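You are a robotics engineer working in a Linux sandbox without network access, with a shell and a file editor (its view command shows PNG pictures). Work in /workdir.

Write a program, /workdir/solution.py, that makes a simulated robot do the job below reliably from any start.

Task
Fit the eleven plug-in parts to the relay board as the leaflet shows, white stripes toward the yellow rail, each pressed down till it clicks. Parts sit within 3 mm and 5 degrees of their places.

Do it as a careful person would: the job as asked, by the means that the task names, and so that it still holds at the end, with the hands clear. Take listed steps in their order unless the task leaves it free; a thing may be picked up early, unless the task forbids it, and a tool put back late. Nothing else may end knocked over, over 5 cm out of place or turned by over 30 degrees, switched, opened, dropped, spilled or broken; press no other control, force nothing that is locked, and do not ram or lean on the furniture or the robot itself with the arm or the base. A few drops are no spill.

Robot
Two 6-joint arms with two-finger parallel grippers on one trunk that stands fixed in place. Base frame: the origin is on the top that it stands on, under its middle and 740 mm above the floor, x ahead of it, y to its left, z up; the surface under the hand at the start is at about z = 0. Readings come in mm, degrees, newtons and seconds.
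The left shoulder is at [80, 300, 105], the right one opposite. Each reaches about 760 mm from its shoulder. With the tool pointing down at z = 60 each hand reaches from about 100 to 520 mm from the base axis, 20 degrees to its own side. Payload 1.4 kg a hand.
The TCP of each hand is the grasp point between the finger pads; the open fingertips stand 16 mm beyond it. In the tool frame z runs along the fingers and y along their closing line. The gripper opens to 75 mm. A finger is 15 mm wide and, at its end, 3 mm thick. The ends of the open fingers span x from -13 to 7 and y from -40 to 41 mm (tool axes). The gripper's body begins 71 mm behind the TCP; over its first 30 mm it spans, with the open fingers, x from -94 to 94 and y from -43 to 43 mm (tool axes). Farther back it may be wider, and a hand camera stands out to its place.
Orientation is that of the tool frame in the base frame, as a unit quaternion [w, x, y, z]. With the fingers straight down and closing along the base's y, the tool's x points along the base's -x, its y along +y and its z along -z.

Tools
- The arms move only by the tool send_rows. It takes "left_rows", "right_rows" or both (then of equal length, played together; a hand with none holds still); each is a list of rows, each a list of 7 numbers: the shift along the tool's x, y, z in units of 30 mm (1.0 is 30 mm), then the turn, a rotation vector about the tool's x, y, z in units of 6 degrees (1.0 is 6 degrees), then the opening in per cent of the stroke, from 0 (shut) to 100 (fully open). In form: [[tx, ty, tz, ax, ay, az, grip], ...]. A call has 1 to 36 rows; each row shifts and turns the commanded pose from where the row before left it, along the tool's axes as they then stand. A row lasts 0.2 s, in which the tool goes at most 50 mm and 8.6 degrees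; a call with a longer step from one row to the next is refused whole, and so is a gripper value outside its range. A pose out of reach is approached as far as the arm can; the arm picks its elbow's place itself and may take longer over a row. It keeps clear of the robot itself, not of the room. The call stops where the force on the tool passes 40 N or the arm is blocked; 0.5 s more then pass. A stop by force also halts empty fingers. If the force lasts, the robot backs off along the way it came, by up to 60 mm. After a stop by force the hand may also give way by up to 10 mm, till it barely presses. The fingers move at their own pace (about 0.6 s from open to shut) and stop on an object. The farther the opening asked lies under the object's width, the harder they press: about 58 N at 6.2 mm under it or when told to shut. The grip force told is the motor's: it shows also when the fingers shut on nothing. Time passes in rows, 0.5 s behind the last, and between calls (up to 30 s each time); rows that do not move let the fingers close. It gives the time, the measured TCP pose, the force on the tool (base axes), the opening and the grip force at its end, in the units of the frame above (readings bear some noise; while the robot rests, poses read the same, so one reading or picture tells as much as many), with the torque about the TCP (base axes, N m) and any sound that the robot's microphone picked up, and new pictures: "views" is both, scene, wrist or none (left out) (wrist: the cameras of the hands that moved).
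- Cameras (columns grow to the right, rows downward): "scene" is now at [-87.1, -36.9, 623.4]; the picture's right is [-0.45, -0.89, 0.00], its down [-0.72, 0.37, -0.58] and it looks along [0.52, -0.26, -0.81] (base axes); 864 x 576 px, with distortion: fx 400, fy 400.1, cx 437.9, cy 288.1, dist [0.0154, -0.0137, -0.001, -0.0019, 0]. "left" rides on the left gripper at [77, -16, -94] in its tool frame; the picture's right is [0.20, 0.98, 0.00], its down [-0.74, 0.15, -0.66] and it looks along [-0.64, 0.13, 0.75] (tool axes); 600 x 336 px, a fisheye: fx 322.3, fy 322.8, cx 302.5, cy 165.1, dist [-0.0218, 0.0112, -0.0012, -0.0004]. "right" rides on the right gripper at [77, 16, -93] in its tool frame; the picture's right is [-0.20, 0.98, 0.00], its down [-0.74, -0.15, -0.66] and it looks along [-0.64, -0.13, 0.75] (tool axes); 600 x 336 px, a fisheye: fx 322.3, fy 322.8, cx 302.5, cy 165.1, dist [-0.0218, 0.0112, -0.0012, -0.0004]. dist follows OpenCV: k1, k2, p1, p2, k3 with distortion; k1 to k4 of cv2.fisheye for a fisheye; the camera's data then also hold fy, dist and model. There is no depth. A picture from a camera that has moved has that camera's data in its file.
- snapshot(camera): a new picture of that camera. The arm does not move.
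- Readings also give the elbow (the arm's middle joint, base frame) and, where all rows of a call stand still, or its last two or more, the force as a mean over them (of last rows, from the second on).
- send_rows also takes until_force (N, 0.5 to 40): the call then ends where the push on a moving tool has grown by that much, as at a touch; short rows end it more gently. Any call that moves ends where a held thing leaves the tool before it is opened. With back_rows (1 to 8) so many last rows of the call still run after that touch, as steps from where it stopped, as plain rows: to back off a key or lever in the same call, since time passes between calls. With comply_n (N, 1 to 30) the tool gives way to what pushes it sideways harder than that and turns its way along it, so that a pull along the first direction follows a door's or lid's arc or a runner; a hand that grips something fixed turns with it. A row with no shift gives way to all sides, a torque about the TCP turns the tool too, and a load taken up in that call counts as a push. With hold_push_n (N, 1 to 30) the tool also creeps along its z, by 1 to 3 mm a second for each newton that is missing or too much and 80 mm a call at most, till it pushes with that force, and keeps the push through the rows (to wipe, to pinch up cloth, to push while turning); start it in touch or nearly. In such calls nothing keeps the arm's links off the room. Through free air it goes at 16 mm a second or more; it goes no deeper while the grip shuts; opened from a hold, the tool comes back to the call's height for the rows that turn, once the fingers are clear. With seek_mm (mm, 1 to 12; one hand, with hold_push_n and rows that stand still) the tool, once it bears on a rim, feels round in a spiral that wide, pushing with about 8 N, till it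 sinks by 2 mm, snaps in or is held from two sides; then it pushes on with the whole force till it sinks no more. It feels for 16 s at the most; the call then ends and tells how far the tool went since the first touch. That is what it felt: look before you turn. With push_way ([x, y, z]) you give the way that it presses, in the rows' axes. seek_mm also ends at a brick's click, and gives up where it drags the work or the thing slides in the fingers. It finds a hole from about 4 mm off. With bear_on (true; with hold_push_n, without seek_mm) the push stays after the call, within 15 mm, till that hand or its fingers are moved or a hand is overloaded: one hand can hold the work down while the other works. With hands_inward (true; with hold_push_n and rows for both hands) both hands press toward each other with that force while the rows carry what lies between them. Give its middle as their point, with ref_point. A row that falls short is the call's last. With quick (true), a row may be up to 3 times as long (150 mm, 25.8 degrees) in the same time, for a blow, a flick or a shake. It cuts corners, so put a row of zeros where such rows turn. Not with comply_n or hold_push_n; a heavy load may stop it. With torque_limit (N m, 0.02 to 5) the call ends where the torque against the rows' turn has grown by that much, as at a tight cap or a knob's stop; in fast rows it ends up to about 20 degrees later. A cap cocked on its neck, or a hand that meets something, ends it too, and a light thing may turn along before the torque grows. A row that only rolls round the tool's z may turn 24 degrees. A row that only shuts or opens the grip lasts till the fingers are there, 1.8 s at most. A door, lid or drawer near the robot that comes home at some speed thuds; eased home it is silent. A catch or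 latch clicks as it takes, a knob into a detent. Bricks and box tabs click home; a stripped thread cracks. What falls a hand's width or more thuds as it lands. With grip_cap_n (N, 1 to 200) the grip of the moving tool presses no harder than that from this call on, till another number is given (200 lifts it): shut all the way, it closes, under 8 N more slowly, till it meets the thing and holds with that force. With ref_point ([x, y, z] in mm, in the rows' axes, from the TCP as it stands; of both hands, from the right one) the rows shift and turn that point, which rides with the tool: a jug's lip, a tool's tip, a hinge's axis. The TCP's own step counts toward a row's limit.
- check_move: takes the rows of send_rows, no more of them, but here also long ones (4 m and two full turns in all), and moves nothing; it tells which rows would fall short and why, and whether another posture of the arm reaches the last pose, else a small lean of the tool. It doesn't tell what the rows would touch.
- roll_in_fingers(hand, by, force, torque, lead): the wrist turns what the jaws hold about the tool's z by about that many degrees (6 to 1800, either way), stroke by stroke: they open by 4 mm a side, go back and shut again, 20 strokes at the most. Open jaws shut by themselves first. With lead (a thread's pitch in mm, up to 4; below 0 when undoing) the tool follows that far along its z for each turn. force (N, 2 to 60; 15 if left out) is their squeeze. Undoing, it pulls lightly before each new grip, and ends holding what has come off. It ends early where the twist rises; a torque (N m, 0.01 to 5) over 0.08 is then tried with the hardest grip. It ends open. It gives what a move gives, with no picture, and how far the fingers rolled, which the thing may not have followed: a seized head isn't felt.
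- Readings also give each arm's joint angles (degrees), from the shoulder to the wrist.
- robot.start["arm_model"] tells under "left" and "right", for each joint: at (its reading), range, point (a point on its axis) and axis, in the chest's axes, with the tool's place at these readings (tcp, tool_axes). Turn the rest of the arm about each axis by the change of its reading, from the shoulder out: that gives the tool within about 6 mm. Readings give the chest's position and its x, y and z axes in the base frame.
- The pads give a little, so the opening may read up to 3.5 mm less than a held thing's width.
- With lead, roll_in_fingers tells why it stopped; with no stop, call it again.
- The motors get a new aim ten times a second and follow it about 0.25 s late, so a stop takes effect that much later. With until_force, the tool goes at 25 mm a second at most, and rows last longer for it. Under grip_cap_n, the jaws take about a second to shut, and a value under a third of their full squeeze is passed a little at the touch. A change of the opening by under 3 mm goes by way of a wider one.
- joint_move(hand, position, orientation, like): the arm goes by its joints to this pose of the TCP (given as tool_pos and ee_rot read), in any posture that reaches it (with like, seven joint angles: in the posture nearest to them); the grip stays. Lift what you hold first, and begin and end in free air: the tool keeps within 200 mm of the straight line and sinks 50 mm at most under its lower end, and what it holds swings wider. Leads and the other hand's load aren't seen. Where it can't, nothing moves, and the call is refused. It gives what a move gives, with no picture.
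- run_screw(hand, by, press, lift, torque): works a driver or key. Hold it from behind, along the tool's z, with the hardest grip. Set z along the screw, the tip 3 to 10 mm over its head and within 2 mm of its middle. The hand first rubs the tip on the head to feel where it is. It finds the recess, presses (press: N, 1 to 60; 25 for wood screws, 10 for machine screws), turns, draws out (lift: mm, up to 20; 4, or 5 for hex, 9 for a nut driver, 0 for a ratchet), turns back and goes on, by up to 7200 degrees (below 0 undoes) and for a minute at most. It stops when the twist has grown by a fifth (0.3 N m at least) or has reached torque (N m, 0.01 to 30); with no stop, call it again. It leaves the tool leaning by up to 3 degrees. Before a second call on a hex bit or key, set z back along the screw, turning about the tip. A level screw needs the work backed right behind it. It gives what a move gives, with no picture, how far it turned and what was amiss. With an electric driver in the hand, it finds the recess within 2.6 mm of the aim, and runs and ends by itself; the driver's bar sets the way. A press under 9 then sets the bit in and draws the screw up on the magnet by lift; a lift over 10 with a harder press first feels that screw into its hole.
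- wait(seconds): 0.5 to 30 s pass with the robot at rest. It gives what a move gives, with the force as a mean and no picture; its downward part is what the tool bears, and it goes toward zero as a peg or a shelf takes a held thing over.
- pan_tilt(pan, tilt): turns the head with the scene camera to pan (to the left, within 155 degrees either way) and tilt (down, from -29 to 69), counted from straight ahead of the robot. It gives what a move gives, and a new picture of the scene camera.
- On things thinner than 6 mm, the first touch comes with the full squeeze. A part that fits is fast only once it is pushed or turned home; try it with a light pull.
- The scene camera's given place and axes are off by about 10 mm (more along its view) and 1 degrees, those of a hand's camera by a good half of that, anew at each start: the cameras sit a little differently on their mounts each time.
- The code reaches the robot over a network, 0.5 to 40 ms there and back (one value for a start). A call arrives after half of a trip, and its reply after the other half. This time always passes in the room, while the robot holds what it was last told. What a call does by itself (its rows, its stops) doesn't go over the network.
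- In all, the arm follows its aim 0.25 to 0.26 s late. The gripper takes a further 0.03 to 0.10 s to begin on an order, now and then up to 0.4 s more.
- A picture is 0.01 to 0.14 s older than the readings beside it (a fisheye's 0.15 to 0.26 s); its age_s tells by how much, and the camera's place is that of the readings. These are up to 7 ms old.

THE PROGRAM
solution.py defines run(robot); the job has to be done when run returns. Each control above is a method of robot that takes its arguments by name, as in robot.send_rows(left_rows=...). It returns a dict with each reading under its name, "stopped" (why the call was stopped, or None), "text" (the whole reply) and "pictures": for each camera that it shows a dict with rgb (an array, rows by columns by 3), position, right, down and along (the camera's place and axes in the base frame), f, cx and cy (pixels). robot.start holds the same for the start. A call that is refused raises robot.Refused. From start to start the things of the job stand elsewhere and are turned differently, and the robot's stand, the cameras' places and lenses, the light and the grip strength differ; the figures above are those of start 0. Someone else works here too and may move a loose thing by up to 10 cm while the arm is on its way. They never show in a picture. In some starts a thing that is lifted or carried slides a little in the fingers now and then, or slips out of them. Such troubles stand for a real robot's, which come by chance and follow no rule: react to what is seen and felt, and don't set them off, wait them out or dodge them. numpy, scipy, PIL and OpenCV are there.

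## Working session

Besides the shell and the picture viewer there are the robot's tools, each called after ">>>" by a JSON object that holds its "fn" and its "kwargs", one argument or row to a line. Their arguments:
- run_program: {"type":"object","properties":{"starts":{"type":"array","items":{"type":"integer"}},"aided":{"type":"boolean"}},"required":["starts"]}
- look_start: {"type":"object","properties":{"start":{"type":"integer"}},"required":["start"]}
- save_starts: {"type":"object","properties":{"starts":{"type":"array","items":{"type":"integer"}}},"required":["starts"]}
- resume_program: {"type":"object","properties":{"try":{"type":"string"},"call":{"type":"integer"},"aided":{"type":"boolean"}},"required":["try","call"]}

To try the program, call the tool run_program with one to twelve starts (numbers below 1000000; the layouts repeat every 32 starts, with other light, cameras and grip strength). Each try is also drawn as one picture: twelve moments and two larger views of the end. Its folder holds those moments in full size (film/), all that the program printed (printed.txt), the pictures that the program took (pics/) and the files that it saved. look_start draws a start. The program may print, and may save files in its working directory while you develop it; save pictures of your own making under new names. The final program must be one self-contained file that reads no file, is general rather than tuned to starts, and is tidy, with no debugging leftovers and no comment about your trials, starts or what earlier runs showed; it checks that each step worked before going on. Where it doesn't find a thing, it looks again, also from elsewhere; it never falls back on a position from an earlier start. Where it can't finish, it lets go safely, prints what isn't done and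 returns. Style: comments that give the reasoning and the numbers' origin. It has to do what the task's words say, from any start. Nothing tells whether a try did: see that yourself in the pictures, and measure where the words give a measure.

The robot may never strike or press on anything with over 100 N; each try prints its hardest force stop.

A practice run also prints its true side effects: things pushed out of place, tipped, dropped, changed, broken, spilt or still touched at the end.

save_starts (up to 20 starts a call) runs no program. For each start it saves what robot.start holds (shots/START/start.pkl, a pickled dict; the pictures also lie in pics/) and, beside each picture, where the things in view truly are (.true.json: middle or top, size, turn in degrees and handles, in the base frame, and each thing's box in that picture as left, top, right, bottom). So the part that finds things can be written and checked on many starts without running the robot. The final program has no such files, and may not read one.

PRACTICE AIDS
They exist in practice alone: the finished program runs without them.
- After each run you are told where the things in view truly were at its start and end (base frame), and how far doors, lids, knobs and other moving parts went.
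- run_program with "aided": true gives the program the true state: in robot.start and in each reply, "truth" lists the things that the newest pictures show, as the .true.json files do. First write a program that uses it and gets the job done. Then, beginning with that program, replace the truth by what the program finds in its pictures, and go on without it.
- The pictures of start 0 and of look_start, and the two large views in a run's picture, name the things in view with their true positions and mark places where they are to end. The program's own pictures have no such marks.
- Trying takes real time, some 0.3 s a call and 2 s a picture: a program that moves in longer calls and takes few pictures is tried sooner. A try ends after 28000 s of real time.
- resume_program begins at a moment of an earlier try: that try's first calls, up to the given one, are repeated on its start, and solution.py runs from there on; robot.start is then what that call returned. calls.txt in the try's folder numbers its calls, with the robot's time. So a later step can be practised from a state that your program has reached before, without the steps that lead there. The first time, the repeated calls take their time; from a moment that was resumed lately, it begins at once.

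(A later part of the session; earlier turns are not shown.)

```bash
cd /workdir; cat src/30_picture* src/40_arm*
```

```text
# --------------------------------------------------------------------------- pictures

# Brightness, red against green and yellow against blue, weighted to like noise.
OPPONENT = np.array([[1 / 3, 1 / 3, 1 / 3], [0.9, -0.9, 0], [0.375, 0.375, -0.75]], np.float32)


def log_chroma(rgb):
    logs = np.log(np.asarray(rgb, np.float32) + 4)
    return np.stack([logs[..., 0] - logs[..., 1], logs[..., 2] - logs[..., 1]], -1)


class Picture:
    """A picture with its lens and its camera's pose; `fingers` are the bodies that hide it."""

    def __init__(self, data, arm=None):
        self.raw = data["rgb"]
        self.size = np.array(self.raw.shape[1::-1])
        self.fisheye = data["model"] == "fisheye"
        self.focal = np.array([data["f"], data["fy"]])
        self.centre = np.array([data["cx"], data["cy"]])
        self.distortion = np.array(data["dist"], float)
        axes = np.array([data["right"], data["down"], data["along"]]).T
        self.pose = self.told = pose(Rotation.from_matrix(axes).as_matrix(), data["position"])
        self.camera, self.fingers = "scene", []
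        if arm:
            self.camera, self.read, self.causes = arm.hand, arm.read, arm.causes(arm.read)
            self.finger_shape = finger_shape(round(arm.width, 1))

    @property
    def eye(self):
        return self.pose[:3, 3]

    def project(self, points):
        local = (np.asarray(points, float) - self.eye) @ self.pose[:3, :3]
        k = self.distortion
        if self.fisheye:
            radius = np.hypot(local[..., 0], local[..., 1]) + 1e-9
            angle = np.arctan2(radius, local[..., 2])
            a2 = angle * angle
            bent = angle * (1 + a2 * (k[0] + a2 * (k[1] + a2 * (k[2] + a2 * k[3]))))
            return local[..., :2] * (bent / radius)[..., None] * self.focal + self.centre
        x, y = np.moveaxis(local[..., :2] / np.maximum(local[..., 2:], 1e-3), -1, 0)
        r2 = np.minimum(x * x + y * y, 3)
        gain = 1 + r2 * (k[0] + r2 * (k[1] + r2 * k[4]))
        flat = np.stack([x * gain + 2 * k[2] * x * y + k[3] * (r2 + 2 * x * x),
                         y * gain + 2 * k[3] * x * y + k[2] * (r2 + 2 * y * y)], -1)
        return flat * self.focal + self.centre

    def rays(self, pixels):
        pixels = np.asarray(pixels, float)
        matrix = np.array([[self.focal[0], 0, self.centre[0]],
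                           [0, self.focal[1], self.centre[1]], [0, 0, 1]])
        undistort = cv2.fisheye.undistortPoints if self.fisheye else cv2.undistortPoints
        flat = undistort(np.ascontiguousarray(pixels.reshape(-1, 1, 2)), matrix, self.distortion)
        local = unit(np.c_[flat[:, 0], np.ones(len(flat))])
        return (local @ self.pose[:3, :3].T).reshape(*pixels.shape[:-1], 3)

    def on_level(self, pixels, z):
        rays = self.rays(pixels)
        return self.eye + rays * ((z - self.eye[2]) / np.minimum(rays[..., 2:], -1e-3))

    def shows(self, pixels, margin=0):
        return ((pixels >= margin) & (pixels <= self.size - 1 - margin)).all(-1)

    @staticmethod
    def sample(image, pixels, method=cv2.INTER_LINEAR):
        """Values of an image at an (n, m, 2) array of pixels."""
        return cv2.remap(image, pixels.astype(np.float32), None, method,
                         borderMode=cv2.BORDER_REPLICATE)

    def bench_tint(self, points):
        """The commonest chroma at these points, most of which are on bare bench."""
        pixels = self.project(points[:, None])
        colours = self.sample(self.raw, pixels)[self.shows(pixels)]
        chroma = log_chroma(colours[colours.mean(1) > 65])
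        # Colour casts move the bench by up to 0.2; the pink blocks and the board lie farther.
        chroma = chroma[np.abs(chroma - log_chroma(BENCH_COLOUR)).max(1) < 0.25]
        if len(chroma) < 30:
            return None
        tint = np.median(chroma, 0)
        for radius in (0.1, 0.05, 0.03):
            distance = np.linalg.norm(chroma - tint, axis=1)
            tint = np.median(chroma[distance <= max(radius, distance.min())], 0)
        return tint

    def balance(self, tint):
        """Scale the colours so that the bench gets BENCH_COLOUR. A camera keeps its tint, but
        sets its exposure anew for each picture."""
        few = self.raw[::4, ::4].reshape(-1, 3)
        bench = few[(np.linalg.norm(log_chroma(few) - tint, axis=1) < 0.05) & (few[:, 1] > 50)]
        level = np.percentile(bench[:, 1], 60) if len(bench) > 150 else 150.0
        seen = (level + 4) * np.exp([tint[0], 0, tint[1]]) - 4
        self.rgb = self.raw * (BENCH_COLOUR / seen).astype(np.float32)
        self.features = cv2.GaussianBlur(self.rgb @ OPPONENT.T, (0, 0), 0.6)


# ------------------------------------------------------------- fitting shapes to edges

class Edges:
    """The edges of a body that a picture should show, with the step in colour across each."""

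    def __init__(self, picture, shape, frame, others=(), outline_only=False):
        self.picture = picture
        bodies = [(shape, frame), *others, *picture.fingers]
        eye, pixel = picture.eye, 1 / picture.focal[0]
        points, ways = apply(frame, shape.edge_points), shape.edge_ways @ frame[:3, :3].T
        depth, rays = np.linalg.norm(points - eye, axis=1), unit(points - eye)
        across = np.cross(rays, ways)
        keep = np.flatnonzero(picture.shows(picture.project(points), 4)
                              & (np.linalg.norm(across, axis=1) > 0.25)
                              & (rays @ picture.pose[:3, 2] > 0.3))
        keep = keep[cast(bodies, eye, rays[keep])[0] > depth[keep] - 0.5]
        across = unit(across)

        def beside(offsets):
            fan = np.vstack([rays[keep] + across[keep] * (pixel * d) for d in offsets])
            return [a.reshape(len(offsets), len(keep), *a.shape[1:]) for a in cast(bodies, eye, fan)]

        # A true edge has different surfaces on its two sides, the nearer one being the body's.
        reach, body, material, normal = beside((-0.1, 0.1))
        own = np.where(reach[0] < reach[1], body[0], body[1]) == 0
        differs = material[0] != material[1]
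        if not outline_only:
            differs |= ((normal[0] * normal[1]).sum(1) < 0.8) | (np.abs(reach[0] - reach[1]) > 3)
        keep = keep[own & differs & (np.abs(reach.min(0) - depth[keep]) < 0.5)]
        # It can be measured if both sides stay even for 2.5 pixels and no finger is near.
        _, body, material, normal = beside((-2.5, -1, 1, 2.5, -4, 4))
        colour = (shaded(material.ravel(), normal.reshape(-1, 3)) @ OPPONENT.T).reshape(6, -1, 3)
        step = (colour[2] + colour[3] - colour[1] - colour[0]) / 2
        size = np.linalg.norm(step, axis=1)
        uneven = (np.linalg.norm(colour[0] - colour[1], axis=1)
                  + np.linalg.norm(colour[2] - colour[3], axis=1))
        good = (uneven < 0.5 * size + 1) & (size > 6) & ~(body > len(others)).any(0)
        self.index, self.step = keep[good], step[good]
        self.crease = (material[1] == material[2])[good]
        self.local = shape.edge_points[self.index]
        points = points[self.index]
        pixels = picture.project(points)
        along = unit(picture.project(points + 0.2 * ways[self.index]) - pixels)
        self.normals = np.c_[-along[:, 1], along[:, 0]]
        outward = picture.project(points + 0.2 * across[self.index]) - pixels
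        self.normals *= np.sign((outward * self.normals).sum(1))[:, None]

    def match(self, frame, reach):
        """Find each edge within `reach` pixels of where the pose puts it, and weigh the find."""
        pixels = self.picture.project(apply(frame, self.local))
        self.found, self.weight = pixels, np.zeros(len(pixels))
        if not len(pixels):
            return
        offsets = np.arange(-reach - 1.5, reach + 1.51, 0.5)
        line = pixels[:, None] + offsets[:, None] * self.normals[:, None]
        along = (self.normals[:, ::-1] * [1, -1])[:, None]
        profile = sum(Picture.sample(self.picture.features, line + d * along, cv2.INTER_CUBIC)
                      for d in (-1.2, 0, 1.2)) / 3
        slope, offsets = profile[:, 4:] - profile[:, :-4], offsets[2:-2]
        size = np.linalg.norm(self.step, axis=1)
        rise = np.einsum("ijk,ik->ij", slope, unit(self.step))
        # Which of two faces of one material is the brighter depends on the lamps.
        rise = np.where(self.crease[:, None], np.maximum(rise, -0.5 * rise), rise)
        score = rise * np.clip(rise / (np.linalg.norm(slope, axis=2) + 1e-6), 0, 1) ** 2
        inner = score[:, 1:-1]
        peaks = np.where((inner >= score[:, :-2]) & (inner > score[:, 2:]), inner, 0)
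        merit = np.minimum(peaks / (0.45 * size[:, None]), 1) + 1e-4 * peaks
        best = (merit * np.exp(-0.7 * (offsets[1:-1] / reach) ** 2)).argmax(1)
        rows = np.arange(len(best))
        before, top, after = (rise[rows, best + k] for k in range(3))
        vertex = np.clip(0.5 * (before - after) / np.minimum(before - 2 * top + after, -1e-6), -1, 1)
        self.found = pixels + (offsets[best + 1] + 0.5 * vertex)[:, None] * self.normals
        strength = peaks[rows, best]
        self.weight = np.clip((strength - 2) / 14, 0, 1) * np.clip(strength / (0.25 * size), 0, 1)

    def misses(self, frame):
        """How far the edges found lie from those of the pose, in pixels."""
        return ((self.found - self.picture.project(apply(frame, self.local))) * self.normals).sum(1)

    def slopes(self, frame, pivot):
        """Pixels that each edge moves for each part of a twist about the pivot."""
        points = apply(frame, self.local)
        moved = self.picture.project(points + 0.01 * np.eye(3)[:, None])
        gradient = ((moved - self.picture.project(points)) * self.normals).sum(2).T / 0.01
        return np.c_[gradient, np.cross(points - pivot, gradient)]


class Fit:
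    """The pose of a shape that agrees best with the edges in the pictures and with a prior."""

    # Neighbouring edge points share their errors, so each counts as if good to one pixel only.
    PIXEL_ERROR = 1.0

    def __init__(self, pictures, shape, start, prior, reaches, others=(), pivot=None,
                 expected=None, outline_only=False):
        expected = start if expected is None else expected
        self.pivot = apply(expected, shape.middle) if pivot is None else pivot
        self.pose, made_at = start, None
        for reach in reaches:
            moved = np.inf if made_at is None else np.abs(
                apply(self.pose, shape.corners) - apply(made_at, shape.corners)).max()
            if moved > 1.5:
                made_at = self.pose
                self.edges = [Edges(p, shape, self.pose, others, outline_only) for p in pictures]
            for edges in self.edges:
                edges.match(self.pose, reach)
            weight = np.concatenate([edges.weight for edges in self.edges])
            miss = np.concatenate([edges.misses(self.pose) for edges in self.edges])
            slopes = np.vstack([edges.slopes(self.pose, self.pivot) for edges in self.edges])
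            pull = prior @ twist_between(self.pose, expected, self.pivot)
            twist = np.zeros(6)
            for scale in (0.6, 0.4, 0.25, 0.2, 0.2):
                trust = weight / (1 + ((miss - slopes @ twist) / (scale * reach + 0.5)) ** 2) ** 2
                weighted = slopes.T * (trust / self.PIXEL_ERROR ** 2)
                self.information = weighted @ slopes
                twist = np.linalg.solve(self.information + prior, weighted @ miss + pull)
            self.pose = twisted(self.pose, twist, self.pivot)
        self.pull = weighted @ (miss - slopes @ twist)
        close = weight * np.exp(-0.5 * ((miss - slopes @ twist) / 0.8) ** 2)
        due = np.concatenate([np.where(edges.crease, 0.3, 1) for edges in self.edges])
        self.matched = (close * due).sum()
        self.share = self.matched / max(due.sum(), 1)


# ---------------------------------------------------------------------------- the arms
# A posture is six angles: heading, shoulder, elbow, wrist pitch, wrist yaw (0 is straight)
# and roll. The lengths are those of robot.start["arm_model"], the same for both arms.

BASES = {"left": np.array([60.0, 300.0, 0.0]), "right": np.array([60.0, -300.0, 0.0])}
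SHOULDER_OUT, SHOULDER_UP = 20.4, 104.7
UPPER_ARM, FOREARM, CROOK, WRIST_LINK = 264.0, 251.9, 13.77, 73.65
WRIST_TO_TCP = np.array([44.0, 0.0, 166.4])
# The joints' ranges; the elbow ends where the arm is straight.
JOINT_LOW = np.array([-148.0, -88.0, CROOK, -88.0, -88.0, -118.0])
JOINT_HIGH = np.array([148.0, 118.0, 175.0, 88.0, 88.0, 118.0])
STROKE = 75.0
# The motors act as springs of this many N m per radian (measured against a seated part).
JOINT_SPRINGS = np.array([80, 80, 80, 10, 10, 10])
# How far a joint truly stands from its reading: an offset (degrees), a give under gravity
# (degrees per N m) and a play (degrees). These are measured values for this type of arm, and
# their spreads; the offsets have to be found anew each time.
USUAL_ERRORS = np.array([[0] * 6, [0, 0.02, 0, 0.35, 0, 0], [-0.11, 0, 0, -0.04, -0.06, -0.08]])
ERROR_SPREADS = np.array([[2.5] * 6, [1e-3, 0.05, 0.1, 0.2, 0.25, 1e-3], [0.05] * 6])
# The hand cameras as drawn: place, and the picture's right and line of sight, in tool axes.
MOUNTS = {"left": ((77.45, -16.2, -93.8), (0.2026, 0.9793, -0.0004), (-0.6432, 0.1334, 0.754)),
          "right": ((77.42, 16.09, -93.74), (-0.2029, 0.9792, 0.0), (-0.643, -0.1332, 0.7542))}


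def drawn_mount(hand):
    place, right, along = MOUNTS[hand]
    axes = np.array([right, np.cross(along, right), along]).T
    return pose(Rotation.from_matrix(axes).as_matrix(), place)


def arm_plane(heading):
    """Outward and leftward unit vectors for headings in radians, given as a column."""
    zero = np.zeros_like(heading)
    return (np.concatenate([np.cos(heading), np.sin(heading), zero], -1),
            np.concatenate([-np.sin(heading), np.cos(heading), zero], -1))


def chain(hand, postures):
    """Tool poses, a point on each joint's axis, and these axes, for any array of postures."""
    heading, shoulder, elbow, pitch, yaw, roll = np.moveaxis(np.radians(postures)[..., None], -2, 0)
    out, left = arm_plane(heading)

    def way(lean):
        return out * np.sin(lean) + UP * np.cos(lean)

    lean = shoulder + elbow + pitch
    links = [BASES[hand] + 0 * out, SHOULDER_OUT * out + SHOULDER_UP * UP, UPPER_ARM * way(shoulder),
             FOREARM * way(shoulder + elbow - np.radians(CROOK)), WRIST_LINK * way(lean), 0 * out]
    joints = np.cumsum(np.stack(links, -2), -2)
    across, z = way(lean + np.pi / 2), way(lean) * np.cos(yaw) - left * np.sin(yaw)
    x = across * np.cos(roll) + np.cross(z, across) * np.sin(roll)
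    tools = np.tile(np.eye(4), (*x.shape[:-1], 1, 1))
    tools[..., :3, :3] = np.stack([x, np.cross(z, x), z], -1)
    tools[..., :3, 3] = joints[..., 5, :] + tools[..., :3, :3] @ WRIST_TO_TCP
    return tools, joints, np.stack([UP + 0 * out, left, left, left, across, z], -2)


def solve_chain(hand, tools):
    """The postures that give these tool poses; out of reach the elbow comes out below its range."""
    x, z = tools[..., :3, 0], tools[..., :3, 2]
    wrist = tools[..., :3, 3] - tools[..., :3, :3] @ WRIST_TO_TCP - BASES[hand]
    heading = np.arctan2(wrist[..., 1], wrist[..., 0])
    out, left = arm_plane(heading[..., None])
    yaw = np.arcsin(np.clip(-(z * left).sum(-1), -1, 1))
    lean = np.arctan2((z * out).sum(-1), z[..., 2]) % (2 * np.pi)
    across = out * np.cos(lean)[..., None] - UP * np.sin(lean)[..., None]
    roll = np.arctan2((x * np.cross(z, across)).sum(-1), (x * across).sum(-1))
    far = (wrist * out).sum(-1) - SHOULDER_OUT - WRIST_LINK * np.sin(lean)
    high = wrist[..., 2] - SHOULDER_UP - WRIST_LINK * np.cos(lean)
    cosine = (far ** 2 + high ** 2 - UPPER_ARM ** 2 - FOREARM ** 2) / (2 * UPPER_ARM * FOREARM)
    bend = np.arccos(np.clip(cosine, -1, 1))
    shoulder = np.arctan2(far, high) - np.arctan2(FOREARM * np.sin(bend),
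                                                  UPPER_ARM + FOREARM * np.cos(bend))
    elbow = bend + np.radians(CROOK) - np.maximum(cosine - 1, 0)
    return np.degrees(np.stack([heading, shoulder, elbow, lean - shoulder - elbow, yaw, roll], -1))


def gravity_torques(hand, postures):
    """Rough joint torques in N m, from masses of 1.3, 1, 0.5 and 0.9 kg along the arm."""
    tools, joints, axes = chain(hand, postures)
    gripper = joints[..., 5, :] + 56 * tools[..., :3, 2]
    torques = np.zeros(np.shape(postures))
    for place, mass, carried_by in ((joints[..., 2, :], 1.3, 2), (joints[..., 3, :], 1.0, 3),
                                    (joints[..., 4, :], 0.5, 4), (gripper, 0.9, 6)):
        moments = np.cross(place[..., None, :] - joints, -0.00981 * mass * UP)
        torques[..., :carried_by] += (moments * axes).sum(-1)[..., :carried_by]
    return torques


class Arm:
    """One arm. Its methods take and give true poses over a level bench: the readings corrected
    by `errors`, and by `stand`, which is how the robot stands against the bench."""

    ROW_SHIFT, ROW_TURN = 40.0, 7.5     # under the 50 mm and 8.6 degrees that a row may have

    def __init__(self, robot, hand):
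        self.robot, self.hand = robot, hand
        self.errors, self.stand = USUAL_ERRORS, np.eye(4)
        self.play, self.read, self.strained = np.zeros(6), None, None
        self.take(robot.start)
        self.opening, self.parked, self.load, self.sounds = STROKE, False, None, ""

    def take(self, reply):
        """Note a reply's readings. The TCP is told more finely than the angles, so it trims them."""
        mirror = -1 if self.hand == "left" else 1
        read = np.delete(reply[self.hand + "_joint angles"], 2) - [0, 0, 0, 0, 90, 0]
        read *= [mirror, 1, 1, 1, mirror, mirror]
        tool, joints, axes = chain(self.hand, read)
        levers = np.radians(np.cross(axes, tool[:3, 3] - joints)).T
        miss = reply[self.hand + "_tool_pos"] - tool[:3, 3]
        read += levers.T @ np.linalg.solve(levers @ levers.T + 4 * np.eye(3), miss)
        if self.read is not None:
            self.play = np.clip(self.play + (read - self.read) / 0.15, -1, 1)
        self.read, self.reply = read, reply
        self.width = reply[self.hand + "_width"]
        self.force = np.array(reply[self.hand + "_ft_force"])

    def causes(self, read):
        """What each row of `errors` is multiplied by at these readings."""
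        ones = np.ones(np.shape(read))
        return np.stack([ones, gravity_torques(self.hand, read), ones * self.play], -2)

    def chain(self, postures):
        tools, joints, axes = chain(self.hand, postures)
        return self.stand @ tools, apply(self.stand, joints), axes @ self.stand[:3, :3].T

    def postures_for(self, tools):
        return solve_chain(self.hand, inverse(self.stand) @ tools)

    def readings_for(self, postures):
        rough = postures - self.errors[0]
        return postures - (self.errors * self.causes(rough)).sum(-2)

    @property
    def base(self):
        return apply(self.stand, BASES[self.hand])

    @property
    def posture(self):
        return self.read + (self.errors * self.causes(self.read)).sum(0)

    @property
    def tool(self):
        return self.chain(self.posture)[0]

    def spare(self, postures):
        """Degrees that are left to the nearest end of a joint's range."""
        read = postures - self.errors[0]
        return np.minimum(read - JOINT_LOW, JOINT_HIGH - read).min(-1)

    def send(self, postures, opening=None, rest=0, **options):
        """One row to each posture, then `rest` still rows. True if all of them were played."""
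        self.relax()
        self.opening = self.opening if opening is None else float(np.clip(opening, 0, STROKE))
        return self.play_rows([self.posture, *postures], rest, **options)

    def play_rows(self, postures, rest, **options):
        tools, grip = chain(self.hand, self.readings_for(np.array(postures)))[0], 100 * self.opening / STROKE
        rows = []
        for before, after in zip(tools, tools[1:]):
            step = inverse(before) @ after
            rows.append([*step[:3, 3] / 30, *np.degrees(rotvec_of(step[:3, :3])) / 6, grip])
        rows = np.array(rows + [[0, 0, 0, 0, 0, 0, grip]] * rest).tolist()
        for first in range(0, len(rows), 36):
            self.take(self.robot.send_rows(**{self.hand + "_rows": rows[first:first + 36]}, **options))
            self.sounds += " " + self.reply.get("heard", "")
            if self.reply["stopped"] or any("out of reach" in key for key in self.reply):
                return False
        return True

    def bear(self, tools, forces, point=(0, 0, 0), rest=1):
        """Press with these forces, a row or more each, at a point of the tool held in these poses:
        each joint is sent past its place by as much as makes its spring give the torque."""
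        postures = self.postures_for(np.array(tools))
        aims = postures + self.strain(postures, np.array(forces), point)
        aims = np.clip(aims, JOINT_LOW + self.errors[0], JOINT_HIGH + self.errors[0])
        stations = [self.posture if self.strained is None else self.strained, *aims]
        done = self.play_rows(stations[:1] + self.through(stations), rest)
        self.strained = aims[-1] if done else None
        return done

    def strain(self, postures, forces, point=(0, 0, 0)):
        """The degrees by which the joints' springs are wound up when they give these forces."""
        tools, joints, axes = self.chain(postures)
        levers = np.cross(axes, (tools @ [*point, 1])[..., None, :3] - joints) / 1000
        return np.degrees((levers * forces[..., None, :]).sum(-1) / JOINT_SPRINGS)

    def ease(self):
        """Take off the push that the motors' torque shows."""
        self.strained = self.posture - self.strain(self.posture, self.force)
        self.relax()

    def relax(self):
        """Take the command back to where the arm is, so that it does not jump when it lets go."""
        if self.strained is not None:
            self.bear([self.tool], [np.zeros(3)], rest=0)
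            self.strained = None

    def through(self, stations):
        return [posture for a, b in zip(stations, stations[1:])
                for posture in self.paced(lambda s, a=a, b=b: a + s * (b - a))]

    def paced(self, path, longest=ROW_SHIFT):
        """The fewest postures along path(0..1) whose steps each fit into a row."""
        for count in itertools.count(1):
            postures = path(np.linspace(0, 1, count + 1)[:, None])
            tools = chain(self.hand, postures)[0]
            shifts = np.linalg.norm(np.diff(tools[:, :3, 3], axis=0), axis=1)
            cosines = ((tools[1:, :3, :3] * tools[:-1, :3, :3]).sum((1, 2)) - 1) / 2
            if shifts.max() <= longest and cosines.min() >= np.cos(np.radians(self.ROW_TURN)):
                return list(postures[1:])

    def swing(self, stations, **options):
        """Go by the joints through these postures."""
        return self.send(self.through([self.posture, *stations]), **options)

    def slide(self, target, longest=ROW_SHIFT, **options):
        """Go to a tool pose in a straight line."""
        start = self.tool
        twist = twist_between(start, target, start[:3, 3])

        def line(shares):
            tools = np.array([twisted(start, share * twist, start[:3, 3]) for share in shares])
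            return self.postures_for(tools)

        return self.send(self.paced(line, longest), **options)

    def settle(self, target, within):
        """The soft joints stop a little short; add what is missing till it is small."""
        for _ in range(4):
            miss = twist_between(self.tool, target, target[:3, 3])
            if np.linalg.norm(miss * [1, 1, 1, 50, 50, 50]) < within:
                break
            self.slide(target, rest=1)
```

```bash
cd /workdir; cat src/44_survey* src/46_room* src/50_find*
```

```text
# ------------------------------------------------------------------------ calibration

class Thing:
    """Something whose pose is known to within `doubt` mm. `resting` things stand flat, at their
    present height."""

    def __init__(self, kind, shape, frame, resting=True, doubt=0.0):
        self.kind, self.shape, self.resting, self.doubt = kind, shape, resting, doubt
        self.pose = self.first_pose = frame

    @property
    def middle(self):
        return apply(self.pose, self.shape.middle)

    @property
    def body(self):
        return self.shape, self.pose

    def block(self):
        """Its place is in doubt, but not its height."""
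        sideways = self.doubt * np.sqrt(1 - np.minimum(self.pose[2, :3] ** 2, 1))
        return Block(self.pose, self.shape.low - sideways, self.shape.high + sideways)

    def prior(self, shift, angle, height, tilt):
        """Stiffness of the pose; `height` and `tilt` count for a resting thing only."""
        if self.resting:
            return stiffness([shift, shift, height], [tilt, tilt, angle])
        return stiffness(shift, angle)


def lever(arm_length):
    """Turns a twist about one point into the twist about a point this far from it."""
    matrix = np.eye(6)
    matrix[:3, 3:] = np.cross(np.eye(3), arm_length).T
    return matrix


class Survey:
    """Finds the joints' errors, the cameras' true mounts and the things' poses that together
    explain all pictures best (least squares). It gets better with every thing looked at."""

    # What is left unexplained in a camera's pose, in mm and degrees.
    UNEXPLAINED = np.linalg.inv(stiffness(0.4, 0.1))
    # All poses are reckoned from where the board was first seen, on a level bench. Against
    # that the whole robot may be off by centimetres and lean by a degree; its three columns
    # agree among themselves far better.
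    STANDS = np.linalg.inv(np.kron(np.ones((3, 3)), np.linalg.inv(stiffness([25, 25, 5], [0.8, 1.2, 3])))
                           + np.kron(np.eye(3), np.linalg.inv(stiffness(1, [0.15, 0.15, 0.01]))))

    def __init__(self, arms):
        self.arms, self.sightings, self.weighed = arms, [], 0
        # For each camera: the twist of its mount, in its own axes.
        self.mounts = {name: np.zeros(6) for name in ("left", "right", "scene")}
        # And the twist of what carries it (an arm or the neck) against the level bench.
        self.stands = {name: np.zeros(6) for name in self.mounts}

    def mount(self, camera):
        drawn = drawn_mount(camera) if camera in self.arms else np.eye(4)
        return drawn @ pose(turn(self.mounts[camera][3:]), self.mounts[camera][:3])

    def place(self, picture):
        """Give a picture the pose that the calibration now tells for it."""
        if picture.camera not in self.arms:
            picture.pose = twisted(picture.told, self.stands["scene"], np.zeros(3)) @ self.mount("scene")
            return
        arm = self.arms[picture.camera]
        picture.tool, picture.joints, picture.axes = arm.chain(picture.read + (arm.errors * picture.causes).sum(0))
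        picture.pose = picture.tool @ self.mount(picture.camera)
        picture.fingers = [(picture.finger_shape, picture.tool)]

    def add(self, picture, fit, thing=None):
        """Note a fit in one picture, in the camera's axes. Without a thing it is of the fingers."""
        axes = np.kron(np.eye(2), picture.pose[:3, :3])
        information, pull = axes.T @ fit.information @ axes, axes.T @ fit.pull
        pivot = apply(inverse(picture.pose), fit.pivot)
        spread = lever(pivot) @ self.UNEXPLAINED @ lever(pivot).T
        softening = np.linalg.inv(np.eye(6) + information @ spread)
        view = copy.copy(picture)
        view.raw = view.rgb = view.features = None
        self.sightings.append((view, thing, inverse(picture.pose) @ fit.pose, pivot,
                               softening @ information, softening @ pull))

    def solve(self, pictures, wary=False):
        """Improve all unknowns, and place these pictures anew. Unless `wary`, the newest
        sightings are believed however far they are from what was thought."""
        self.weighed = len(self.sightings) if wary else self.weighed
        things = list(dict.fromkeys(thing for _, thing, *_ in self.sightings if thing))
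        mount_at = {name: 6 * i for i, name in enumerate(self.mounts)}
        stand_at = {name: 18 + 6 * i for i, name in enumerate(self.stands)}
        arm_at = {name: 36 + 18 * i for i, name in enumerate(self.arms)}
        thing_at = {thing: 72 + 6 * i for i, thing in enumerate(things)}
        # The task gives the cameras' errors: 10 mm and 1 degree, about half that on a hand.
        priors = block_diag(
            *[stiffness([4, 4, 7], 0.5)] * 2, stiffness([10, 10, 20], 1), self.STANDS,
            *[np.diag(ERROR_SPREADS.ravel() ** -2)] * 2,
            *[stiffness(0.1, 0.05) if thing.shape is BOARD else thing.prior(100, 30, 0.25, 0.6) for thing in things])
        for _ in range(2 if wary else 3):
            now = np.concatenate(
                [*self.mounts.values(), *self.stands.values()]
                + [(arm.errors - USUAL_ERRORS).ravel() for arm in self.arms.values()]
                + [twist_between(t.first_pose, t.pose, t.middle) for t in things])
            matrix, vector = priors.copy(), -priors @ now
            self.strains = []
            for picture, thing, relative, pivot, information, pull in self.sightings:
                self.place(picture)
                columns = [mount_at[picture.camera] + np.arange(6)]
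                slopes = [-lever(pivot)]
                if thing:
                    to_camera = np.kron(np.eye(2), picture.pose[:3, :3].T)
                    point = apply(picture.pose, pivot)
                    columns += [thing_at[thing] + np.arange(6), stand_at[picture.camera] + np.arange(6)]
                    slopes += [to_camera @ lever(point - thing.middle), -to_camera @ lever(point)]
                    if picture.camera in self.arms:
                        swings = np.c_[np.cross(picture.axes, point - picture.joints), picture.axes]
                        columns.append(arm_at[picture.camera] + np.arange(18))
                        slopes += [-to_camera @ np.radians(swings.T) * cause for cause in picture.causes]
                predicted = inverse(picture.pose) @ (thing.pose if thing else picture.tool)
                miss = twist_between(predicted, relative, pivot)
                columns, slopes = np.concatenate(columns), np.hstack(slopes)
                # A fit that has gone wrong disagrees with all the others, and is weighed down.
                self.strains.append(miss @ information @ miss)
                trust = 1 / (1 + self.strains[-1] / 40) if len(self.strains) <= self.weighed else 1
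                matrix[np.ix_(columns, columns)] += trust * slopes.T @ information @ slopes
                vector[columns] += trust * slopes.T @ (information @ miss + pull)
            step = np.linalg.solve(matrix, vector)
            for name, at in mount_at.items():
                self.mounts[name] = self.mounts[name] + step[at:at + 6]
            for name, at in stand_at.items():
                self.stands[name] = self.stands[name] + step[at:at + 6]
            for name, at in arm_at.items():
                self.arms[name].stand = twisted(np.eye(4), self.stands[name], np.zeros(3))
                self.arms[name].errors = self.arms[name].errors + step[at:at + 18].reshape(3, 6)
            for thing, at in thing_at.items():
                thing.pose = twisted(thing.pose, step[at:at + 6], thing.middle)
        self.weighed = len(self.sightings)
        for picture in pictures:
            self.place(picture)

# ------------------------------------------------------------------- keeping clear

def finger_spheres(opening):
    """Rows of x, y, z, radius in the tool frame that fill both fingers."""
    sections = np.array(FINGER_SECTIONS[::-1])
    spheres = []
    for z in (FINGERTIP - 1.5, 10, 5, -1, -8, -16, -26, -37, -50, -62):
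        back, front, inner, outer = (np.interp(z, sections[:, 0], c) for c in sections.T[1:])
        radius = (outer - inner) / 2
        count = max(3, int((front - back) / (2 * radius + 1)) + 1)
        spheres += [(x, side * (opening + inner + outer) / 2, z, radius) for side in (-1, 1)
                    for x in np.linspace(back + radius, front - radius, count)]
    return np.array(spheres)


def palm_spheres(hand):
    """The gripper's rail plate and motor, and the camera on its rod."""
    side = -1 if hand == "left" else 1
    plate = [(x, y, -79, 10) for x in np.linspace(-84, -4, 5) for y in np.linspace(-35, 35, 5)]
    motor = [(-44, 0, z, 36) for z in (-112, -140, -168)] + [(-84, 0, -100, 18)]
    rod = [(-20 + 100 * s, side * 18 * s, -125 + 12 * s, 8) for s in np.linspace(0.2, 0.9, 5)]
    return np.array(plate + motor + rod + [(88, side * 18, -107, 19)], float)


def shape_spheres(shape, frame):
    """Points on a part's edges, to stand for it while it is carried."""
    ticks = [np.linspace(a, b, 5) for a, b in zip(shape.low, shape.high)]
    grid = np.array(list(itertools.product(*ticks)))
    rim = grid[((grid == shape.low) | (grid == shape.high)).sum(1) >= 2]
    nearest = np.linalg.norm(rim[:, None] - shape.corners, axis=2).argmin(1)
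    points = np.where(shape.distance(rim)[:, None] < 0.5, rim, shape.corners[nearest])
    points = np.unique(apply(frame, points).round(2), axis=0)
    return np.c_[points, np.zeros(len(points))]


def link_spheres(joints):
    """Centres and radii of spheres along the upper arm, the forearm and the wrist."""
    shares = np.array([0.3, 0.5, 0.7, 0.85, 1])[:, None]
    centres = [joints[..., i:i + 1, :] * (1 - shares) + joints[..., i + 1:i + 2, :] * shares
               for i in (1, 2)] + [joints[..., 4:5, :]]
    return np.concatenate(centres, -2), np.array([38] * 4 + [50] + [42] * 5 + [45.0])


class Block:
    """An obstacle: a box, swollen by a radius and by the doubt about its place."""

    def __init__(self, frame, low, high, swell=0.0):
        self.axes, self.swell = frame[:3, :3], swell
        self.middle = apply(frame, (np.array(low) + high) / 2)
        self.half = (np.array(high) - low) / 2

    def distance(self, points):
        beyond = np.abs((points - self.middle) @ self.axes) - self.half
        outside = np.sqrt((np.maximum(beyond, 0) ** 2).sum(-1))
        return outside + np.minimum(beyond.max(-1), 0) - self.swell


def post(x, y, radius, top):
    return Block(pose(position=(x, y, 0)), (0, 0, -100), (0, 0, top - radius), radius)


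def gaps(blocks, centres, radii, most):
    """The gap between each row of spheres and each block; gaps over `most` read as `most`."""
    result = np.full((len(centres), len(blocks)), float(most))
    if len(centres):
        middles = centres.mean(1)
        reach = (np.linalg.norm(centres - middles[:, None], axis=2) + radii).max() + most
        for column, block in enumerate(blocks):
            near = np.flatnonzero(block.distance(middles) < reach)
            if len(near):
                result[near, column] = np.minimum((block.distance(centres[near]) - radii).min(1), most)
    return result


def carried(tools, spheres):
    return spheres[:, :3] @ np.swapaxes(tools[..., :3, :3], -1, -2) + tools[..., None, :3, 3]


def fold_gaps(arm, postures, opening):
    """How far the hand is from where the robot stops it short of its own upper arm, base and
    base plate. The robot reckons by its readings, and with these thick sizes (from check_move)."""
    tools, joints, _ = chain(arm.hand, arm.readings_for(postures))
    fingers, palm = finger_spheres(opening)[::3], palm_spheres(arm.hand)
    spheres = np.vstack([fingers, palm])
    thickness = np.r_[np.full(len(fingers), 47), np.where(palm[:, 2] > -80, 56, 34)]
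    centres, upper = carried(tools, spheres), (joints[:, 2] - joints[:, 1])[:, None]
    offsets = centres - joints[:, None, 1]
    share = np.clip((offsets * upper).sum(-1, keepdims=True) / UPPER_ARM ** 2, 0, 1)
    result = np.linalg.norm(offsets - share * upper, axis=-1) - thickness
    plate = Block(pose(position=BASES[arm.hand]), (-17, -92, 0), (17, 92, 51), 17)
    column = post(*BASES[arm.hand][:2], 55, 158).distance(centres) + 12 * (thickness == 47)
    return (np.minimum(result, np.minimum(plate.distance(centres), column)) - spheres[:, 3]).min(1)


def flat_top(height):
    return Block(np.eye(4), (-3000, -3000, -500), (3000, 3000, height))


class Room:
    """What one arm has to keep clear of."""

    # The fingertips may come close to things, as they are where the camera is most exact; the
    # rest of the hand and the arm keep this much more distance. Gaps over FAR do not matter.
    PALM_MARGIN, ARM_MARGIN, FAR = 3.0, 10.0, 40.0

    def __init__(self, arm, blocks):
        self.arm, self.blocks = arm, blocks
        self.palm = palm_spheres(arm.hand)

    def gaps(self, postures, opening, load=None, most=FAR):
        """For each posture, the gap to each block; `load` are the spheres of a carried part."""
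        tools, joints, _ = self.arm.chain(postures)
        fingers = finger_spheres(opening) if load is None else np.vstack([finger_spheres(opening), load])
        groups = [(carried(tools, fingers), fingers[:, 3]),
                  (carried(tools, self.palm), self.palm[:, 3] + self.PALM_MARGIN)]
        links, radii = link_spheres(joints)
        groups += [(links[:, part], radii[part] + self.ARM_MARGIN) for part in (slice(5), slice(5, None))]
        return np.min([gaps(self.blocks, *group, most) for group in groups], 0)

    def clearance(self, postures, opening, load=None, most=FAR):
        """The smallest gap in each posture; negative also where the robot would refuse it."""
        result = self.gaps(postures, opening, load, most).min(1, initial=most)
        return np.where(fold_gaps(self.arm, postures, opening) > 2, result, -1) if len(postures) else result

    def route(self, start, goal, opening, load=None, margin=10.0):
        """Postures to swing through from start to goal, or None. A way costs its length, and
        more where it is close to things. Near its ends it may be as tight as the ends are."""
        stations = [start, goal]
        for end in (start, goal):
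            drawn_back = np.r_[end[0], -15, 100, 55, 0, end[5]]
            stations += [end + [swing, -lift, 0, 0, 0, 0] for swing, lift in ((0, 5), (0, 12), (0, 25), (-9, 6), (9, 6))]
            stations += [end + [0, -12, 14, 0, 0, 0], end + [0, 0, -15, -10, 0, 0],
                         (end + drawn_back) / 2 - [0, 8, 0, 0, 0, 0], drawn_back, drawn_back * [1, 1, 1, 1, 1, 0]]
        stations = np.array(stations)
        lengths = np.linalg.norm((stations[:, None] - stations) * [1, 1, 1, 0.5, 0.5, 0.3], axis=2) + 4

        def all_gaps(postures):
            # The robot's own sizes include a margin, so next to none is added to them.
            own = 3 * fold_gaps(self.arm, postures, opening) + margin - 3
            return np.c_[self.gaps(postures, opening, load), np.minimum(own, self.FAR)]

        at_ends, tcps = all_gaps(stations[:2]), self.arm.chain(stations[:2])[0][:, :3, 3]

        @functools.cache
        def cost(i, j):
            postures = np.linspace(stations[i], stations[j], int(lengths[i, j] / 2) + 2)
            found = all_gaps(postures)
            gone = np.linalg.norm(self.arm.chain(postures)[0][:, None, :3, 3] - tcps, axis=2)
            if (found < np.minimum((at_ends - 2.5 + 0.1 * gone[..., None]).min(1), margin)).any():
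                return np.inf
            return lengths[i, j] * (1 + 4 * (((1 - found / self.FAR) ** 2).max(1)).mean())

        # A leg is first queued at its length alone, and looked at only when its turn comes.
        queue, done = [(0.0, 0.0, True, [0])], set()
        while queue:
            _, spent, priced, way = heapq.heappop(queue)
            here = way[-1]
            if here in done:
                continue
            if not priced:
                spent += cost(*way[-2:])
                if spent < np.inf:
                    heapq.heappush(queue, (spent + lengths[here, 1] - 4, spent, True, way))
            elif here == 1:
                return list(stations[way[1:]])
            else:
                done.add(here)
                for station in set(range(len(stations))) - done:
                    if station == 1 or self.arm.spare(stations[station]) > 2:
                        hope = spent + lengths[here, station] + lengths[station, 1] - 4
                        heapq.heappush(queue, (hope, spent, False, way + [station]))
        return None

# ------------------------------------------------------------------ finding the fixtures

def ramp(value, low, high):
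    return np.clip((value - low) / (high - low), 0, 1)


def band(value, low, high, soft):
    return ramp(np.minimum(value - low, high - value), -soft, soft)


# Ranges of log(red / green) and of log(blue / green), and the least green value.
TINTS = {"pcb": ((-3, -0.42), (-3, -0.2), 0), "rail": ((-0.03, 0.38), (-3, -0.55), 0),
         "pink": ((0.17, 0.5), (-0.08, 0.12), 35), "beige": ((0.02, 0.35), (-0.4, -0.09), 40),
         "bench": ((-0.22, -0.07), (-0.02, 0.14), 42), "paper": ((-0.04, 0.12), (-0.2, 0.0), 100),
         "sign": ((-3, -0.6), (0.25, 3), 0), "white": ((-0.12, 0.16), (-0.25, 0.03), 120),
         "orange": ((0.3, 0.65), (-3, -0.35), 0), "yellow": ((0.0, 0.3), (-3, -0.55), 30),
         "red": ((0.6, 3), (-0.35, 0.1), 0), "purple": ((0.08, 0.7), (0.26, 3), 0),
         "blue": ((-0.7, -0.28), (0.16, 0.5), 25), "green": ((-3, -0.36), (-0.65, -0.19), 0),
         "black": ((-0.1, 0.16), (-0.16, 0.1), -20)}


def likeness(rgb, material):
    """From 0 to 1: how much each pixel looks like the material, in light or shade."""
    red, green, blue = np.moveaxis(np.log(np.maximum(rgb, 0) + 12), -1, 0)
    reds, blues, darkest = TINTS[material]
    bright = ramp(-rgb[..., 1], -85, -62) if material == "black" else ramp(rgb[..., 1] - darkest, -15, 15)
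    return band(red - green, *reds, 0.03) * band(blue - green, *blues, 0.03) * bright


def loose_likeness(rgb, colour):
    """Where a lamp is mirrored in a part, its colour is washed out to half or less."""
    lifted = np.maximum(rgb, 0) + 12
    grey = lifted.mean(-1, keepdims=True)
    pale = likeness(grey * (lifted / grey) ** 2.2 - 12, colour) * (colour != "black")
    return np.maximum(likeness(rgb, colour), 0.6 * pale * (1 - likeness(rgb, "bench")) * (1 - likeness(rgb, "pink")))


def lay_template(picture, patches, low, high, yaws, cell):
    """Score a flat pattern at every place between the corners `low` and `high` and at every
    yaw. A patch is (material, z, weight, rectangles). Gives the scores, xs and ys."""
    half = int(max(np.hypot(max(map(abs, xs)), max(map(abs, ys)))
                   for *_, rectangles in patches for xs, ys in rectangles) / cell) + 1
    xs, ys = (np.arange(a - half * cell, b + half * cell + 1e-6, cell) for a, b in zip(low, high))
    grid = np.stack(np.meshgrid(xs, ys, indexing="ij"), -1)
    maps = []
    for material, z, _, _ in patches:
        points = np.dstack([grid, np.full(grid.shape[:2], z)])
        pixels = picture.project(points)
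        seen = picture.shows(pixels)
        if picture.fingers:
            rays = unit(points - picture.eye).reshape(-1, 3)
            seen &= cast(picture.fingers, picture.eye, rays)[1].reshape(seen.shape) < 0
        likely = likeness(Picture.sample(picture.rgb, pixels), material)
        maps.append(np.where(seen, likely - 0.3, 0).astype(np.float32))
    local = np.stack(np.meshgrid(*[np.arange(-half, half + 1) * cell] * 2, indexing="ij"), -1)
    scores = []
    for yaw in yaws:
        x, y = np.moveaxis(local @ about_z(yaw)[:2, :2], -1, 0)
        score = 0
        for (_, _, weight, rectangles), seen in zip(patches, maps):
            mask = sum(ramp(np.minimum(x - xa, xb - x), -cell / 2, cell / 2)
                       * ramp(np.minimum(y - ya, yb - y), -cell / 2, cell / 2)
                       for (xa, xb), (ya, yb) in rectangles).astype(np.float32)
            score = score + weight * cv2.matchTemplate(seen, mask / mask.sum(), cv2.TM_CCORR)
        scores.append(score)
    return np.array(scores), xs[half:-half], ys[half:-half]


def best_laid(scores, xs, ys, yaws):
    turned, i, j = np.unravel_index(scores.argmax(), scores.shape)
    return pose(about_z(yaws[turned]), (xs[i], ys[j], 0)), scores.max()


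def border(wide, deep, width):
    """Four rectangles that frame one of the given half sizes."""
    return [((-wide, wide), (deep, deep + width)), ((-wide, wide), (-deep - width, -deep)),
            ((wide, wide + width), (-deep, deep)), ((-wide - width, -wide), (-deep, deep))]


def socket_patches(material):
    return [(span(x, wide), span(y, deep))
            for x, y, wide, deep, _, made_of in SOCKETS.values() if made_of == material]


BOARD_PATTERN = [("pcb", PCB_TOP, 1.5, [((-125, 125), (-78, 78))]),
                 ("pcb", PCB_TOP, -1.0, border(128, 82, 14)),
                 ("rail", PCB_TOP, 0.6, [((-125, 125), (-88, -78))]),
                 ("black", PCB_TOP + 8, 0.5, socket_patches("black")),
                 ("beige", PCB_TOP + 8, 0.4, socket_patches("beige"))]
# The leaflet's card leans back by 0.47 mm for each mm of height.
LEAFLET_PATTERN = [("paper", 8, 1.0, [((-210, 210), (-98, -88))]),
                   ("bench", 0, 0.6, [((-210, 210), (-122, -102))]),
                   ("paper", 0, -1.0, [((-210, 210), (-122, -102))]),
                   ("paper", 30, 0.4, [((-210, -190), (-95, -70)), ((190, 210), (-95, -70))]),
                   ("paper", 30, -0.4, [((-235, -215), (-100, -80)), ((215, 235), (-100, -80))])]
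# What is neither pink nor bench, such as an arm in front of the block, counts for nothing.
BLOCK_PATTERN = [("pink", 12, 1.0, [((-85, 85), (-70, 70))]), ("bench", 12, -1.0, [((-85, 85), (-70, 70))]),
                 ("pink", 12, -0.6, border(88, 73, 10)), ("bench", 12, 0.6, border(88, 73, 10))]


def find_pattern(picture, pattern, middle, reach, yaws):
    """Where the pattern fits best within `reach` of a point: coarsely first, then finely."""
    frame, _ = best_laid(*lay_template(picture, pattern, middle[:2] - reach, middle[:2] + reach, yaws, 8), yaws)
    near, yaws = frame[:2, 3], heading_of(frame[:, 0]) + np.arange(-4, 4.1, 1)
    return best_laid(*lay_template(picture, pattern, near - 12, near + 12, yaws, 3), yaws)


def wall_distance(picture, board):
    """How far behind the board's middle the blue strip at the foot of the wall stands, or None."""
    rows, columns = np.nonzero(likeness(picture.rgb[::2, ::2], "sign") > 0.9)
    depths = apply(inverse(board), picture.on_level(2.0 * np.c_[columns, rows], 0))[:, 1] if len(rows) else rows
    counts, limits = np.histogram(depths, np.arange(150, 800, 5))
    # A blue relay gives a few dozen such pixels, the strip hundreds, over 100 mm of depth.
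    strip = np.flatnonzero((np.convolve(counts > 3, np.ones(12), "valid") == 12))
    return limits[strip[0]] if len(strip) else None


def fit_fingers(picture):
    """Shift the fingers' outline till it is dark inside and bright outside, then fit its edges."""
    shape, frame = picture.fingers.pop()
    edges = Edges(picture, shape, frame, outline_only=True)
    dark = cv2.GaussianBlur(ramp(-picture.rgb.max(2), -105, -80), (0, 0), 3)
    inward = 5 * edges.normals[::2] * -np.sign(edges.step[::2, :1])
    steps = np.arange(-15, 15.1, 2.5)
    shifts = np.array(list(itertools.product(steps, steps, 2 * steps))) @ picture.pose[:3, :3].T
    pixels = picture.project(apply(frame, edges.local[::2]) + shifts[:, None])
    contrast = picture.sample(dark, pixels + inward) - picture.sample(dark, pixels - inward)
    start = shifted(frame, shifts[(contrast * picture.shows(pixels)).sum(1).argmax()])
    fit = Fit([picture], shape, start, stiffness(8, 0.7), (10, 7, 5, 3, 2, 2), pivot=picture.eye,
              outline_only=True)
    picture.fingers.append((shape, frame))
    return fit
```

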